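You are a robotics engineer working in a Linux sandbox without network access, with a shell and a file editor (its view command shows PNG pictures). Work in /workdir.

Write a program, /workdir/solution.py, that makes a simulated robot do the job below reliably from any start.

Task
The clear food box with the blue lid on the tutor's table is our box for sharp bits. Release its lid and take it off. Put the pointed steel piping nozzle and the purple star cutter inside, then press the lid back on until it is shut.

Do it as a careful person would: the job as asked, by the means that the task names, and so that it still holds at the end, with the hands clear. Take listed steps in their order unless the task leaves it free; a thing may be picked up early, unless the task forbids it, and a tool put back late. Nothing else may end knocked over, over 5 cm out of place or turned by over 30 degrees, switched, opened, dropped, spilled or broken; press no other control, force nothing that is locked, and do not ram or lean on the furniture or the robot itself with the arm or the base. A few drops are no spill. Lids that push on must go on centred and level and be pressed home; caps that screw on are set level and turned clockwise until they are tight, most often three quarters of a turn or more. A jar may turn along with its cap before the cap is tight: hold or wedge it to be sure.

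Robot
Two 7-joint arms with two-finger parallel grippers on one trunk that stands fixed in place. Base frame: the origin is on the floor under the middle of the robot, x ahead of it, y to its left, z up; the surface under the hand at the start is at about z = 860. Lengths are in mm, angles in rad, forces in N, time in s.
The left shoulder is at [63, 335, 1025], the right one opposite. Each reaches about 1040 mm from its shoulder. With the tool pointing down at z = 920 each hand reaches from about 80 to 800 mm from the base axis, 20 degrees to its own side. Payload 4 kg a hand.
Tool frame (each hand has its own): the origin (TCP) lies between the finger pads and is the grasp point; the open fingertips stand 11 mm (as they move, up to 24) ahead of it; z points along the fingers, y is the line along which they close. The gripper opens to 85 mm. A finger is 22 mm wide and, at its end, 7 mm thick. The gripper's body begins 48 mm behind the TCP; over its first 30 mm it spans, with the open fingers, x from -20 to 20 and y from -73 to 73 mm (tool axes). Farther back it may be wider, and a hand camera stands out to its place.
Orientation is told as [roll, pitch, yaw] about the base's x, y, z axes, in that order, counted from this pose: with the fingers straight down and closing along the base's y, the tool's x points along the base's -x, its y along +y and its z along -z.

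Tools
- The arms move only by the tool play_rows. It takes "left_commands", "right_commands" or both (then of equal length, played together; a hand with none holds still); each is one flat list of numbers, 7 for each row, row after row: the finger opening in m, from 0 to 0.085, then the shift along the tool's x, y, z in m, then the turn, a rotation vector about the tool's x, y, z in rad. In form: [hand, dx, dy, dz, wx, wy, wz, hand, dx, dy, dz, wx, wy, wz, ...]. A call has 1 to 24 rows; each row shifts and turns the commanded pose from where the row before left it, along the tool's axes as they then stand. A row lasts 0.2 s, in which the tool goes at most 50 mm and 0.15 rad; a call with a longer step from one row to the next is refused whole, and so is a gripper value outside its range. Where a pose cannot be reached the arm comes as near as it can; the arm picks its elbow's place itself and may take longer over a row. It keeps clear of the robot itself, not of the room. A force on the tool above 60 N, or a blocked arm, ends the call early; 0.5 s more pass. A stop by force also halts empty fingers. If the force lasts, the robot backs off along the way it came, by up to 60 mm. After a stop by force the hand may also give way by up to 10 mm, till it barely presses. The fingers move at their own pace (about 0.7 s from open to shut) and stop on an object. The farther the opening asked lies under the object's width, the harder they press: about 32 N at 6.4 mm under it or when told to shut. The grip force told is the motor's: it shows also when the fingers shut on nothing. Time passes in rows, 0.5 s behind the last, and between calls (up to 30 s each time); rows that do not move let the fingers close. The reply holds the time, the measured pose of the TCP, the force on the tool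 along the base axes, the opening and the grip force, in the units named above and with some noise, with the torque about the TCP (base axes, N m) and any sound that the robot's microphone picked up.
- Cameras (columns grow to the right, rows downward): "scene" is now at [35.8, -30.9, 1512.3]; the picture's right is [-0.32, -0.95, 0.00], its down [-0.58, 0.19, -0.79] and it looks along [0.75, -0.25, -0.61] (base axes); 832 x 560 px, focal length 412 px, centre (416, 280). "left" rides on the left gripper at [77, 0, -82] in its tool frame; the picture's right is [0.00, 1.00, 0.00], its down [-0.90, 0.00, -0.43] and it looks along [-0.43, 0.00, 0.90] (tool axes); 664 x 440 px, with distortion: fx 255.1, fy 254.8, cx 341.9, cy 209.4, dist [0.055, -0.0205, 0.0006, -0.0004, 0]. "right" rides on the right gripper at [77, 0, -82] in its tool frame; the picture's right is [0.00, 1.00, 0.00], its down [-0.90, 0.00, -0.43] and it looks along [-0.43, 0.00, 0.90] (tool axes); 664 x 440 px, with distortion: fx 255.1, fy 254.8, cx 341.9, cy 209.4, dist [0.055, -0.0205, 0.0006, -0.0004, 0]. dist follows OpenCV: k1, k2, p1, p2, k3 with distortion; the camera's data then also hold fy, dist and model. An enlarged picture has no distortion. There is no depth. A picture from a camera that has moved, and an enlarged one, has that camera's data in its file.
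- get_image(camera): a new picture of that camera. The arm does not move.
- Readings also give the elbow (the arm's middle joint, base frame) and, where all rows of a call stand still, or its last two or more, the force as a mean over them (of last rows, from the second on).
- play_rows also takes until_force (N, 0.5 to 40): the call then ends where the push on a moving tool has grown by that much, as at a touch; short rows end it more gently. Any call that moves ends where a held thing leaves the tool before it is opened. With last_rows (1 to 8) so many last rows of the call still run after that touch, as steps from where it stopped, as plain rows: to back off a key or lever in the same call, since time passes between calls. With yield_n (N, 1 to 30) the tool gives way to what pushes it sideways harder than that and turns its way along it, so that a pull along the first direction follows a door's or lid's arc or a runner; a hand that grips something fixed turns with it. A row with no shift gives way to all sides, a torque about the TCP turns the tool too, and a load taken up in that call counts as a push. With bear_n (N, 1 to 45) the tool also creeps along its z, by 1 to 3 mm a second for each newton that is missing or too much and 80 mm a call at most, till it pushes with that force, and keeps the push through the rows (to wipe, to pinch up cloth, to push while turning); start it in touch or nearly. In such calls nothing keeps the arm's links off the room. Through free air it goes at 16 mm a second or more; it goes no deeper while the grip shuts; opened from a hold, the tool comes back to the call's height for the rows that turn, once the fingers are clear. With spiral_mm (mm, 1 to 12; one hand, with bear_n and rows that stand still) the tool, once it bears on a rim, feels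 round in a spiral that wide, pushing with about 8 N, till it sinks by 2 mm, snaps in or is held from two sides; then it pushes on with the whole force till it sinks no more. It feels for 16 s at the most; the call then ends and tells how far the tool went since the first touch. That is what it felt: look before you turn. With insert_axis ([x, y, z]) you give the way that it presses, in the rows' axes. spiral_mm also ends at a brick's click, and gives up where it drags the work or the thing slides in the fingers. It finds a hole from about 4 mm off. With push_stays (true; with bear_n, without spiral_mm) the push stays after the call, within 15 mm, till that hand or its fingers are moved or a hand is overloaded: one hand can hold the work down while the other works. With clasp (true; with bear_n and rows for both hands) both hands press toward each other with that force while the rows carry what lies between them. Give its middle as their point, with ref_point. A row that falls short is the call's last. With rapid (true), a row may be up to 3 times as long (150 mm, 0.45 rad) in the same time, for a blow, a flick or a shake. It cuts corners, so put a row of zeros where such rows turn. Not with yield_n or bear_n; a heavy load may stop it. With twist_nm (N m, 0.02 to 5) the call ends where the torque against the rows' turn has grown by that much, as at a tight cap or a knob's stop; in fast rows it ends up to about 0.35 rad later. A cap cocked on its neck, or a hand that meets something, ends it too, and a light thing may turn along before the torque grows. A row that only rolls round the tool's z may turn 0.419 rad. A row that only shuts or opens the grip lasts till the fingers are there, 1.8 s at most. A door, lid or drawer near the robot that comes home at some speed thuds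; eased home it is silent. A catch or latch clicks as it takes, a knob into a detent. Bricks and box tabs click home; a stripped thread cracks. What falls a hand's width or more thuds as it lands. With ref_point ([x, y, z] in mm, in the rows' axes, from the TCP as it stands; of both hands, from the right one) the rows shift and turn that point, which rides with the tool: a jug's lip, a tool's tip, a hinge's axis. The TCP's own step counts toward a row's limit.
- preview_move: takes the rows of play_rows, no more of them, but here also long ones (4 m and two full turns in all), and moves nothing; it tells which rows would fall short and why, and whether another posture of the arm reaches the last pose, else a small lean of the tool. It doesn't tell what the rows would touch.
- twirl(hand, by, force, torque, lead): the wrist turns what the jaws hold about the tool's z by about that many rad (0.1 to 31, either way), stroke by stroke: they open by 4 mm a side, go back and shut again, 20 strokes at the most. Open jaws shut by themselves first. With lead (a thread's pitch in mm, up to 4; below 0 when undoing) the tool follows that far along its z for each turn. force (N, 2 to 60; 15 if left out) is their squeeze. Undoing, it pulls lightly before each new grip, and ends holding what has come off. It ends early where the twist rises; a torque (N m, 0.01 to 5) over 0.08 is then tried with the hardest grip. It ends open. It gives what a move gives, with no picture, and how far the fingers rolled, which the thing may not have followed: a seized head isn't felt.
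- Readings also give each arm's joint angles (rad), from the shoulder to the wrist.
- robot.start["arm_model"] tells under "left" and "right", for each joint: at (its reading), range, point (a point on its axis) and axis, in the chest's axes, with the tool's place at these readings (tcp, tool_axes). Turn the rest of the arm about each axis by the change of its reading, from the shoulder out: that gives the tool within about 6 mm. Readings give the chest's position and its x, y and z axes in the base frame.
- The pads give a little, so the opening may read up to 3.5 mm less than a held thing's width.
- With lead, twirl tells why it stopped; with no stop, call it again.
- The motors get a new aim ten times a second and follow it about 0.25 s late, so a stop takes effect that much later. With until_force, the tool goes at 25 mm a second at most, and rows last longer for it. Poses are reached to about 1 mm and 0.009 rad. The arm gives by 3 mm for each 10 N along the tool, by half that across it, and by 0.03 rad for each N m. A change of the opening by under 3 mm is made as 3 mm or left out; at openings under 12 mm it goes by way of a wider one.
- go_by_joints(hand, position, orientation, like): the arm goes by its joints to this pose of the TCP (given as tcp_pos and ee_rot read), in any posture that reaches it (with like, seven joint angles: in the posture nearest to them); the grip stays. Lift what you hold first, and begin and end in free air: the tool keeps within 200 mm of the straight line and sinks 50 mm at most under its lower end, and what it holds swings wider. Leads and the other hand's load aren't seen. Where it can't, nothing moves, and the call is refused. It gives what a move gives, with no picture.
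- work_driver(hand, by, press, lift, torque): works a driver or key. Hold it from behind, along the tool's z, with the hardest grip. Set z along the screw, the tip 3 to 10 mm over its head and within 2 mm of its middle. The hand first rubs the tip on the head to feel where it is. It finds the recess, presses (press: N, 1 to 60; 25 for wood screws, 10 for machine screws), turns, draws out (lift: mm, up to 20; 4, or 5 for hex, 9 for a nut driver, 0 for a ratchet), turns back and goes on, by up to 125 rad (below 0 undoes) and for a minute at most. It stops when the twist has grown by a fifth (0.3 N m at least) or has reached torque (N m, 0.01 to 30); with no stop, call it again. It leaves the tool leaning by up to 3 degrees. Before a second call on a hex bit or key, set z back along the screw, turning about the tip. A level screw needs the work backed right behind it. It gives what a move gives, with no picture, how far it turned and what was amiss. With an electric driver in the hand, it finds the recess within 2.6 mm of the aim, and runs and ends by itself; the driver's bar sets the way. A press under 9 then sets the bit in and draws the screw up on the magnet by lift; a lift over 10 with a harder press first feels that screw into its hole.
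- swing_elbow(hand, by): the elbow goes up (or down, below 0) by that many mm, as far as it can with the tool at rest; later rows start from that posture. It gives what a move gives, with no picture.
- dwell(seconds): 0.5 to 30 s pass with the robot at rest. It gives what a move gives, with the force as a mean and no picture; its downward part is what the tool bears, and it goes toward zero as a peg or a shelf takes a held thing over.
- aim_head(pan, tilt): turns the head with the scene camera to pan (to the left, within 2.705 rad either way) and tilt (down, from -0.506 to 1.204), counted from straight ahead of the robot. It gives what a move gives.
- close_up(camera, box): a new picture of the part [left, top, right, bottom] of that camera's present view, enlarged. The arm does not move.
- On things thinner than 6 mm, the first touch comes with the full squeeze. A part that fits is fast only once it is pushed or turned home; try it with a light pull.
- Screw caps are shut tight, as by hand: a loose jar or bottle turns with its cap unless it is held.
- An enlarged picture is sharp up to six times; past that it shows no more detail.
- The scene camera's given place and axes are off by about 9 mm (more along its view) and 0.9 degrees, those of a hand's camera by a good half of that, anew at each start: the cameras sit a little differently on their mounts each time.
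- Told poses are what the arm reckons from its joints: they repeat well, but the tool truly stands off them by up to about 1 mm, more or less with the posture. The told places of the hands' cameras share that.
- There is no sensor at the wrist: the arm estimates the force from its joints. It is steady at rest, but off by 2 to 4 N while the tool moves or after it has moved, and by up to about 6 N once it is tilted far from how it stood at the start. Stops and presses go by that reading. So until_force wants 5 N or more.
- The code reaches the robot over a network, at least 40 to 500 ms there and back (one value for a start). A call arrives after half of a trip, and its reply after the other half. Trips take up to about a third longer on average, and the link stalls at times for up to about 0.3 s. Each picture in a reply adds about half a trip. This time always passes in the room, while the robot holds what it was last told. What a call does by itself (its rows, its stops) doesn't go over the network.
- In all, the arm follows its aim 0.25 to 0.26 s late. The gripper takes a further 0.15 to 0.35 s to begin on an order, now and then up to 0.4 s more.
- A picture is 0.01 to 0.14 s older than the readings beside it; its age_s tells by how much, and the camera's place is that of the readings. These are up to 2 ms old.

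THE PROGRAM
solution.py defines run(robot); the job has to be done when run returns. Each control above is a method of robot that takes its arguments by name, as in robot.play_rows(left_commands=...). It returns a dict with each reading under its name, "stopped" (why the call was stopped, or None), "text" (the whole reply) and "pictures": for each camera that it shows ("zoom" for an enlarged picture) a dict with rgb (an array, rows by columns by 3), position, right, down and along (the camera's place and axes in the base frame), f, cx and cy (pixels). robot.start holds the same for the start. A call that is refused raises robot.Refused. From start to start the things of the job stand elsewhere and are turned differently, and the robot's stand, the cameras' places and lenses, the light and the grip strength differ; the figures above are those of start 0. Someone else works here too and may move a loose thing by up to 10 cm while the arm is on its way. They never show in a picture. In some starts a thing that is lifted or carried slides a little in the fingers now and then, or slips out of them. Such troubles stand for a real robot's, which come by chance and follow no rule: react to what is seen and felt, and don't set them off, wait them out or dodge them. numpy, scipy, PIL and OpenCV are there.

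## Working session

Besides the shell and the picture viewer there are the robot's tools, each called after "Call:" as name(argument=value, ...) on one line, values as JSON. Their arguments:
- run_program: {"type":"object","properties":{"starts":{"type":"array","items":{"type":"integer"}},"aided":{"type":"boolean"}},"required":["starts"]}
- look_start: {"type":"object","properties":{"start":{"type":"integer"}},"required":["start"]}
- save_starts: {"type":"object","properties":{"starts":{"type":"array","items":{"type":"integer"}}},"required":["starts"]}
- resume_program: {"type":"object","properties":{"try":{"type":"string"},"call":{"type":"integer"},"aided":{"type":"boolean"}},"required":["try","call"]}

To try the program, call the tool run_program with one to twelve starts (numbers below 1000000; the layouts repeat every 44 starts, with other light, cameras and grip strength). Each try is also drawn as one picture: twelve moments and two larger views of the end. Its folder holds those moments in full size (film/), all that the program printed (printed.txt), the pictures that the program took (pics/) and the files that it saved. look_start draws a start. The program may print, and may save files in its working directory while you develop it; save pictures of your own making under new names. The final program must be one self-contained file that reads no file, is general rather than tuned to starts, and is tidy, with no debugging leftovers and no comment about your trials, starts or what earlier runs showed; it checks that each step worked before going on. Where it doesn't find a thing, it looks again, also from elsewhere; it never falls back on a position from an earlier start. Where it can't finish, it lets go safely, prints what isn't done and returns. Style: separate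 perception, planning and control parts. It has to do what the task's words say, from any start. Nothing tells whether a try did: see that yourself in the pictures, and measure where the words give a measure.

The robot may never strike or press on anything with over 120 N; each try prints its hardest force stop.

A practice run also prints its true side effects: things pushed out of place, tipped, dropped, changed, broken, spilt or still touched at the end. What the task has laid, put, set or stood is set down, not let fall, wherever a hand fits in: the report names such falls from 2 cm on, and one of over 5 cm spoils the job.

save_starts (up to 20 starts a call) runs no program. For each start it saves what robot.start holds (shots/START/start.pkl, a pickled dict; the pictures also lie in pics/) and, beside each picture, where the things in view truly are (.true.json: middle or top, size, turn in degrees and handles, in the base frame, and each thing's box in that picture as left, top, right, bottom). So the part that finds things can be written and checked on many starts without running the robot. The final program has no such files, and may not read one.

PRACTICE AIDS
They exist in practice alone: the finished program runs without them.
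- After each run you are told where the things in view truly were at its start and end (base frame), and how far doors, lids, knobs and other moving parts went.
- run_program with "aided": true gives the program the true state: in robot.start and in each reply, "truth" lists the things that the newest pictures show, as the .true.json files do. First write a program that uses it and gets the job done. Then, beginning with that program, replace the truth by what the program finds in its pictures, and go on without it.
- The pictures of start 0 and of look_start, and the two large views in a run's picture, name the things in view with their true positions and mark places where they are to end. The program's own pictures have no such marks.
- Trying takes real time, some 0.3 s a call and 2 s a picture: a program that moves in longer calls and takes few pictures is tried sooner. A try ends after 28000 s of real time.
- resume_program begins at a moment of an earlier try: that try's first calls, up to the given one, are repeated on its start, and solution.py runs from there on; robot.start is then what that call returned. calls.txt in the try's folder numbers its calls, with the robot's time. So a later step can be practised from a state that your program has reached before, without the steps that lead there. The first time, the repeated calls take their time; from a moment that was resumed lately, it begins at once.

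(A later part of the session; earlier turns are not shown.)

Call:
run_program(starts=[2000,2002,2005,2006,2008,2009,2010,31022], aided=true)

```text
start 2000: the program ran to its end; ended at 1481 s after 798 calls; force stops 0; side effects: food box/cap is still touched; picture: runs/069_start2000/film.png
truly, at the start (base frame, mm): food box middle [628.0, -20.0, 890.0], turned 90.0 degrees; used piping nozzle middle [472.0, -6.0, 881.0], turned 147.0 degrees; star cookie cutter middle [706.0, -222.0, 870.0], turned -162.0 degrees; right tutor socket switch middle [322.0, 77.0, 931.0], turned to -7.0 degrees (shut -7.0, open 7.0); left tutor socket switch middle [322.0, 33.0, 931.0], turned to -7.0 degrees (shut -7.0, open 7.0); plain cookie middle [408.0, -170.0, 864.0], turned 90.0 degrees; lid middle [628.0, -20.0, 919.0], turned 90.0 degrees; two-tier marbled cake middle [575.0, 435.0, 991.0], turned 90.0 degrees
truly, at the end (base frame, mm): food box middle [630.0, -17.0, 890.0], turned 87.0 degrees; used piping nozzle middle [624.0, -69.0, 885.0], turned -121.0 degrees; star cookie cutter middle [633.0, 6.0, 874.0], turned 176.0 degrees; lid middle [619.0, -14.0, 970.0], turned 92.0 degrees; plain cookie middle [408.0, -170.0, 864.0], turned 90.0 degrees; left tutor socket switch middle [322.0, 33.0, 931.0], turned to -7.0 degrees (shut -7.0, open 7.0); right tutor socket switch middle [322.0, 77.0, 931.0], turned to -7.0 degrees (shut -7.0, open 7.0); two-tier marbled cake middle [575.0, 435.0, 991.0], turned 90.0 degrees
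truly, parts that move: right tutor socket switch turns from -7 (shut) to 7 (open) degrees: -7 at the start, -7 to -7 on the way, -7 at the end; left tutor socket switch turns from -7 (shut) to 7 (open) degrees: -7 at the start, -7 to -7 on the way, -7 at the end
Trouble: the lid has not gone onto the box.
Trouble: the lid has not gone onto the box.
Trouble: the lid has not gone onto the box.
flap:111aa1a1 plain:1-11a11- slide:1n1nn111

start 2002: the program ran to its end; ended at 1200 s after 699 calls; force stops 0; side effects: food box/cap is still touched; picture: runs/069_start2002/film.png
truly, at the start (base frame, mm): food box middle [578.0, 30.0, 890.0], turned 90.0 degrees; used piping nozzle middle [670.0, 297.0, 881.0], turned -29.0 degrees; star cookie cutter middle [355.0, -286.0, 870.0], turned 18.0 degrees; right tutor socket switch middle [272.0, 127.0, 931.0], turned to -7.0 degrees (shut -7.0, open 7.0); left tutor socket switch middle [272.0, 83.0, 931.0], turned to -7.0 degrees (shut -7.0, open 7.0); plain cookie middle [358.0, -120.0, 864.0], turned 90.0 degrees; lid middle [578.0, 30.0, 919.0], turned 90.0 degrees; two-tier marbled cake middle [525.0, 485.0, 991.0], turned 90.0 degrees
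truly, at the end (base frame, mm): food box middle [586.0, 29.0, 890.0], turned 89.0 degrees; used piping nozzle middle [581.0, 86.0, 885.0], turned -47.0 degrees; star cookie cutter middle [584.0, 12.0, 874.0], turned -1.0 degrees; lid middle [567.0, 29.0, 964.0], turned 89.0 degrees; plain cookie middle [358.0, -120.0, 864.0], turned 90.0 degrees; right tutor socket switch middle [272.0, 127.0, 931.0], turned to -7.0 degrees (shut -7.0, open 7.0)
truly, parts that move: right tutor socket switch turns from -7 (shut) to 7 (open) degrees: -7 at the start, -7 to -7 on the way, -7 at the end; left tutor socket switch turns from -7 (shut) to 7 (open) degrees: -7 at the start, -7 to -7 on the way, -7 at the end
Trouble: the lid has not gone onto the box.
Trouble: the lid has not gone onto the box.
flap:1a1111a1 plain:1a11111X slide:12111111

start 2005: the program ran to its end; ended at 630 s after 362 calls; force stops 0; side effects: food box was pushed out of place; food box is still touched; food box/cap is still touched; picture: runs/069_start2005/film.png
truly, at the start (base frame, mm): food box middle [630.0, -128.0, 890.0], turned 90.0 degrees; used piping nozzle middle [575.0, 98.0, 881.0], turned -176.0 degrees; star cookie cutter middle [519.0, -232.0, 870.0], turned -38.0 degrees; right tutor socket switch middle [272.0, 77.0, 931.0], turned to -7.0 degrees (shut -7.0, open 7.0); left tutor socket switch middle [272.0, 33.0, 931.0], turned to -7.0 degrees (shut -7.0, open 7.0); plain cookie middle [410.0, -278.0, 864.0], turned 90.0 degrees; lid middle [630.0, -128.0, 919.0], turned 90.0 degrees
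truly, at the end (base frame, mm): food box middle [611.0, -128.0, 902.0], turned 96.0 degrees; used piping nozzle middle [616.0, -74.0, 891.0], turned -131.0 degrees; star cookie cutter middle [618.0, -146.0, 882.0], turned -32.0 degrees; lid middle [615.0, -131.0, 965.0], turned 90.0 degrees; plain cookie middle [410.0, -278.0, 864.0], turned 90.0 degrees; left tutor socket switch middle [272.0, 33.0, 931.0], turned to -7.0 degrees (shut -7.0, open 7.0); right tutor socket switch middle [272.0, 77.0, 931.0], turned to -7.0 degrees (shut -7.0, open 7.0)
truly, parts that move: right tutor socket switch turns from -7 (shut) to 7 (open) degrees: -7 at the start, -7 to -7 on the way, -7 at the end; left tutor socket switch turns from -7 (shut) to 7 (open) degrees: -7 at the start, -7 to -7 on the way, -7 at the end
Trouble: the lid has not gone onto the box.
box up
flap:1a1 plain:b1 slide:21

start 2006: the program ran to its end; ended at 1137 s after 714 calls; force stops 0; side effects: food box/cap is still touched; picture: runs/069_start2006/film.png
truly, at the start (base frame, mm): food box middle [590.0, -20.0, 890.0], turned 90.0 degrees; used piping nozzle middle [500.0, 176.0, 881.0], turned -174.0 degrees; star cookie cutter middle [562.0, -327.0, 870.0], turned -102.0 degrees; right tutor socket switch middle [272.0, 77.0, 931.0], turned to -7.0 degrees (shut -7.0, open 7.0); plain cookie middle [370.0, -170.0, 864.0], turned 90.0 degrees; left tutor socket switch middle [272.0, 33.0, 931.0], turned to -7.0 degrees (shut -7.0, open 7.0); lid middle [590.0, -20.0, 919.0], turned 90.0 degrees; two-tier marbled cake middle [525.0, 435.0, 991.0], turned 90.0 degrees
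truly, at the end (base frame, mm): food box middle [590.0, -22.0, 890.0], turned 88.0 degrees; used piping nozzle middle [592.0, 36.0, 885.0], turned -160.0 degrees; star cookie cutter middle [587.0, -44.0, 874.0], turned -113.0 degrees; lid middle [572.0, -21.0, 965.0], turned 88.0 degrees; plain cookie middle [370.0, -170.0, 864.0], turned 90.0 degrees; right tutor socket switch middle [272.0, 77.0, 931.0], turned to -7.0 degrees (shut -7.0, open 7.0)
truly, parts that move: right tutor socket switch turns from -7 (shut) to 7 (open) degrees: -7 at the start, -7 to -7 on the way, -7 at the end; left tutor socket switch turns from -7 (shut) to 7 (open) degrees: -7 at the start, -7 to -7 on the way, -7 at the end
Trouble: the lid has not gone onto the box.
Trouble: the lid has not gone onto the box.
flap:a1111a11 plain:-1--a111 slide:n1n11112

start 2008: the program ran to its end; ended at 1206 s after 730 calls; force stops 0; side effects: food box/cap is still touched; picture: runs/069_start2008/film.png
truly, at the start (base frame, mm): food box middle [630.0, -178.0, 890.0], turned 90.0 degrees; used piping nozzle middle [479.0, 168.0, 881.0], turned 133.0 degrees; star cookie cutter middle [736.0, -301.0, 870.0], turned -52.0 degrees; right tutor socket switch middle [272.0, 77.0, 931.0], turned to -7.0 degrees (shut -7.0, open 7.0); left tutor socket switch middle [272.0, 33.0, 931.0], turned to -7.0 degrees (shut -7.0, open 7.0); plain cookie middle [410.0, -328.0, 864.0], turned 90.0 degrees; lid middle [630.0, -178.0, 919.0], turned 90.0 degrees; two-tier marbled cake middle [525.0, 435.0, 991.0], turned 90.0 degrees
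truly, at the end (base frame, mm): food box middle [665.0, -179.0, 890.0], turned 85.0 degrees; used piping nozzle middle [666.0, -124.0, 885.0], turned 130.0 degrees; star cookie cutter middle [654.0, -188.0, 874.0], turned -76.0 degrees; lid middle [648.0, -178.0, 964.0], turned 85.0 degrees; plain cookie middle [410.0, -328.0, 864.0], turned 90.0 degrees; left tutor socket switch middle [272.0, 33.0, 931.0], turned to -7.0 degrees (shut -7.0, open 7.0); right tutor socket switch middle [272.0, 77.0, 931.0], turned to -7.0 degrees (shut -7.0, open 7.0)
truly, parts that move: right tutor socket switch turns from -7 (shut) to 7 (open) degrees: -7 at the start, -7 to -7 on the way, -7 at the end; left tutor socket switch turns from -7 (shut) to 7 (open) degrees: -7 at the start, -7 to -7 on the way, -7 at the end
Trouble: the lid has not gone onto the box.
Trouble: the lid has not gone onto the box.
Trouble: the lid has not gone onto the box.
flap:111n221n plain:11112-11 slide:111122nX

start 2009: the program ran to its end; ended at 1208 s after 718 calls; force stops 0; side effects: food box/cap is still touched; picture: runs/069_start2009/film.png
truly, at the start (base frame, mm): food box middle [630.0, 21.0, 890.0], turned 90.0 degrees; used piping nozzle middle [786.0, 307.0, 881.0], turned -30.0 degrees; star cookie cutter middle [524.0, -251.0, 870.0], turned 48.0 degrees; plain cookie middle [410.0, -129.0, 864.0], turned 90.0 degrees; right tutor socket switch middle [272.0, 177.0, 931.0], turned to -7.0 degrees (shut -7.0, open 7.0); left tutor socket switch middle [272.0, 133.0, 931.0], turned to -7.0 degrees (shut -7.0, open 7.0); lid middle [630.0, 21.0, 919.0], turned 90.0 degrees; two-tier marbled cake middle [525.0, 535.0, 991.0], turned 90.0 degrees
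truly, at the end (base frame, mm): food box middle [634.0, 23.0, 890.0], turned 91.0 degrees; used piping nozzle middle [641.0, -35.0, 885.0], turned -111.0 degrees; star cookie cutter middle [635.0, 35.0, 874.0], turned 60.0 degrees; lid middle [615.0, 23.0, 964.0], turned 90.0 degrees; plain cookie middle [410.0, -129.0, 864.0], turned 90.0 degrees; two-tier marbled cake middle [525.0, 535.0, 991.0], turned 90.0 degrees; left tutor socket switch middle [272.0, 133.0, 931.0], turned to -7.0 degrees (shut -7.0, open 7.0); right tutor socket switch middle [272.0, 177.0, 931.0], turned to -7.0 degrees (shut -7.0, open 7.0)
truly, parts that move: right tutor socket switch turns from -7 (shut) to 7 (open) degrees: -7 at the start, -7 to -7 on the way, -7 at the end; left tutor socket switch turns from -7 (shut) to 7 (open) degrees: -7 at the start, -7 to -7 on the way, -7 at the end
Trouble: the lid has not gone onto the box.
Trouble: the lid has not gone onto the box.
flap:1-11-11a plain:a-1-111- slide:na1n1111

start 2010: the program ran to its end; ended at 760 s after 447 calls; force stops 0; side effects: food box was pushed out of place; food box is still touched; food box/cap is still touched; picture: runs/069_start2010/film.png
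truly, at the start (base frame, mm): food box middle [596.0, -20.0, 890.0], turned 90.0 degrees; used piping nozzle middle [403.0, 251.0, 881.0], turned 33.0 degrees; star cookie cutter middle [531.0, -420.0, 870.0], turned 87.0 degrees; right tutor socket switch middle [272.0, 77.0, 931.0], turned to -7.0 degrees (shut -7.0, open 7.0); left tutor socket switch middle [272.0, 33.0, 931.0], turned to -7.0 degrees (shut -7.0, open 7.0); plain cookie middle [376.0, -170.0, 864.0], turned 90.0 degrees; lid middle [596.0, -20.0, 919.0], turned 90.0 degrees; two-tier marbled cake middle [525.0, 435.0, 991.0], turned 90.0 degrees
truly, at the end (base frame, mm): food box middle [592.0, -20.0, 933.0], turned 88.0 degrees; star cookie cutter middle [598.0, -36.0, 918.0], turned 106.0 degrees; lid middle [583.0, -20.0, 967.0], turned 88.0 degrees; plain cookie middle [376.0, -170.0, 864.0], turned 90.0 degrees; right tutor socket switch middle [272.0, 77.0, 931.0], turned to -7.0 degrees (shut -7.0, open 7.0)
truly, parts that move: right tutor socket switch turns from -7 (shut) to 7 (open) degrees: -7 at the start, -7 to -7 on the way, -7 at the end; left tutor socket switch turns from -7 (shut) to 7 (open) degrees: -7 at the start, -7 to -7 on the way, -7 at the end
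box up
flap:1-abX plain:11121 slide:11X21

start 31022: the program ran to its end; ended at 1071 s after 647 calls; force stops 0; side effects: food box/cap is still touched; picture: runs/069_start31022/film.png
truly, at the start (base frame, mm): food box middle [680.0, 108.0, 890.0], turned 90.0 degrees; used piping nozzle middle [580.0, 285.0, 881.0], turned 30.0 degrees; star cookie cutter middle [633.0, -286.0, 870.0], turned -44.0 degrees; plain cookie middle [460.0, -42.0, 864.0], turned 90.0 degrees; right tutor socket switch middle [322.0, 127.0, 931.0], turned to -7.0 degrees (shut -7.0, open 7.0); left tutor socket switch middle [322.0, 83.0, 931.0], turned to -7.0 degrees (shut -7.0, open 7.0); lid middle [680.0, 108.0, 919.0], turned 90.0 degrees; two-tier marbled cake middle [575.0, 485.0, 991.0], turned 90.0 degrees
truly, at the end (base frame, mm): food box middle [685.0, 111.0, 890.0], turned 90.0 degrees; used piping nozzle middle [680.0, 170.0, 885.0], turned 18.0 degrees; star cookie cutter middle [687.0, 103.0, 874.0], turned -66.0 degrees; lid middle [666.0, 111.0, 964.0], turned 90.0 degrees; plain cookie middle [460.0, -42.0, 864.0], turned 90.0 degrees; right tutor socket switch middle [322.0, 127.0, 931.0], turned to -7.0 degrees (shut -7.0, open 7.0); left tutor socket switch middle [322.0, 83.0, 931.0], turned to -7.0 degrees (shut -7.0, open 7.0); two-tier marbled cake middle [575.0, 485.0, 991.0], turned 90.0 degrees
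truly, parts that move: right tutor socket switch turns from -7 (shut) to 7 (open) degrees: -7 at the start, -7 to -7 on the way, -7 at the end; left tutor socket switch turns from -7 (shut) to 7 (open) degrees: -7 at the start, -7 to -7 on the way, -7 at the end
Trouble: the lid has not gone onto the box.
flap:1aaaa1a1 plain:1X1111-1 slide:11111111
```

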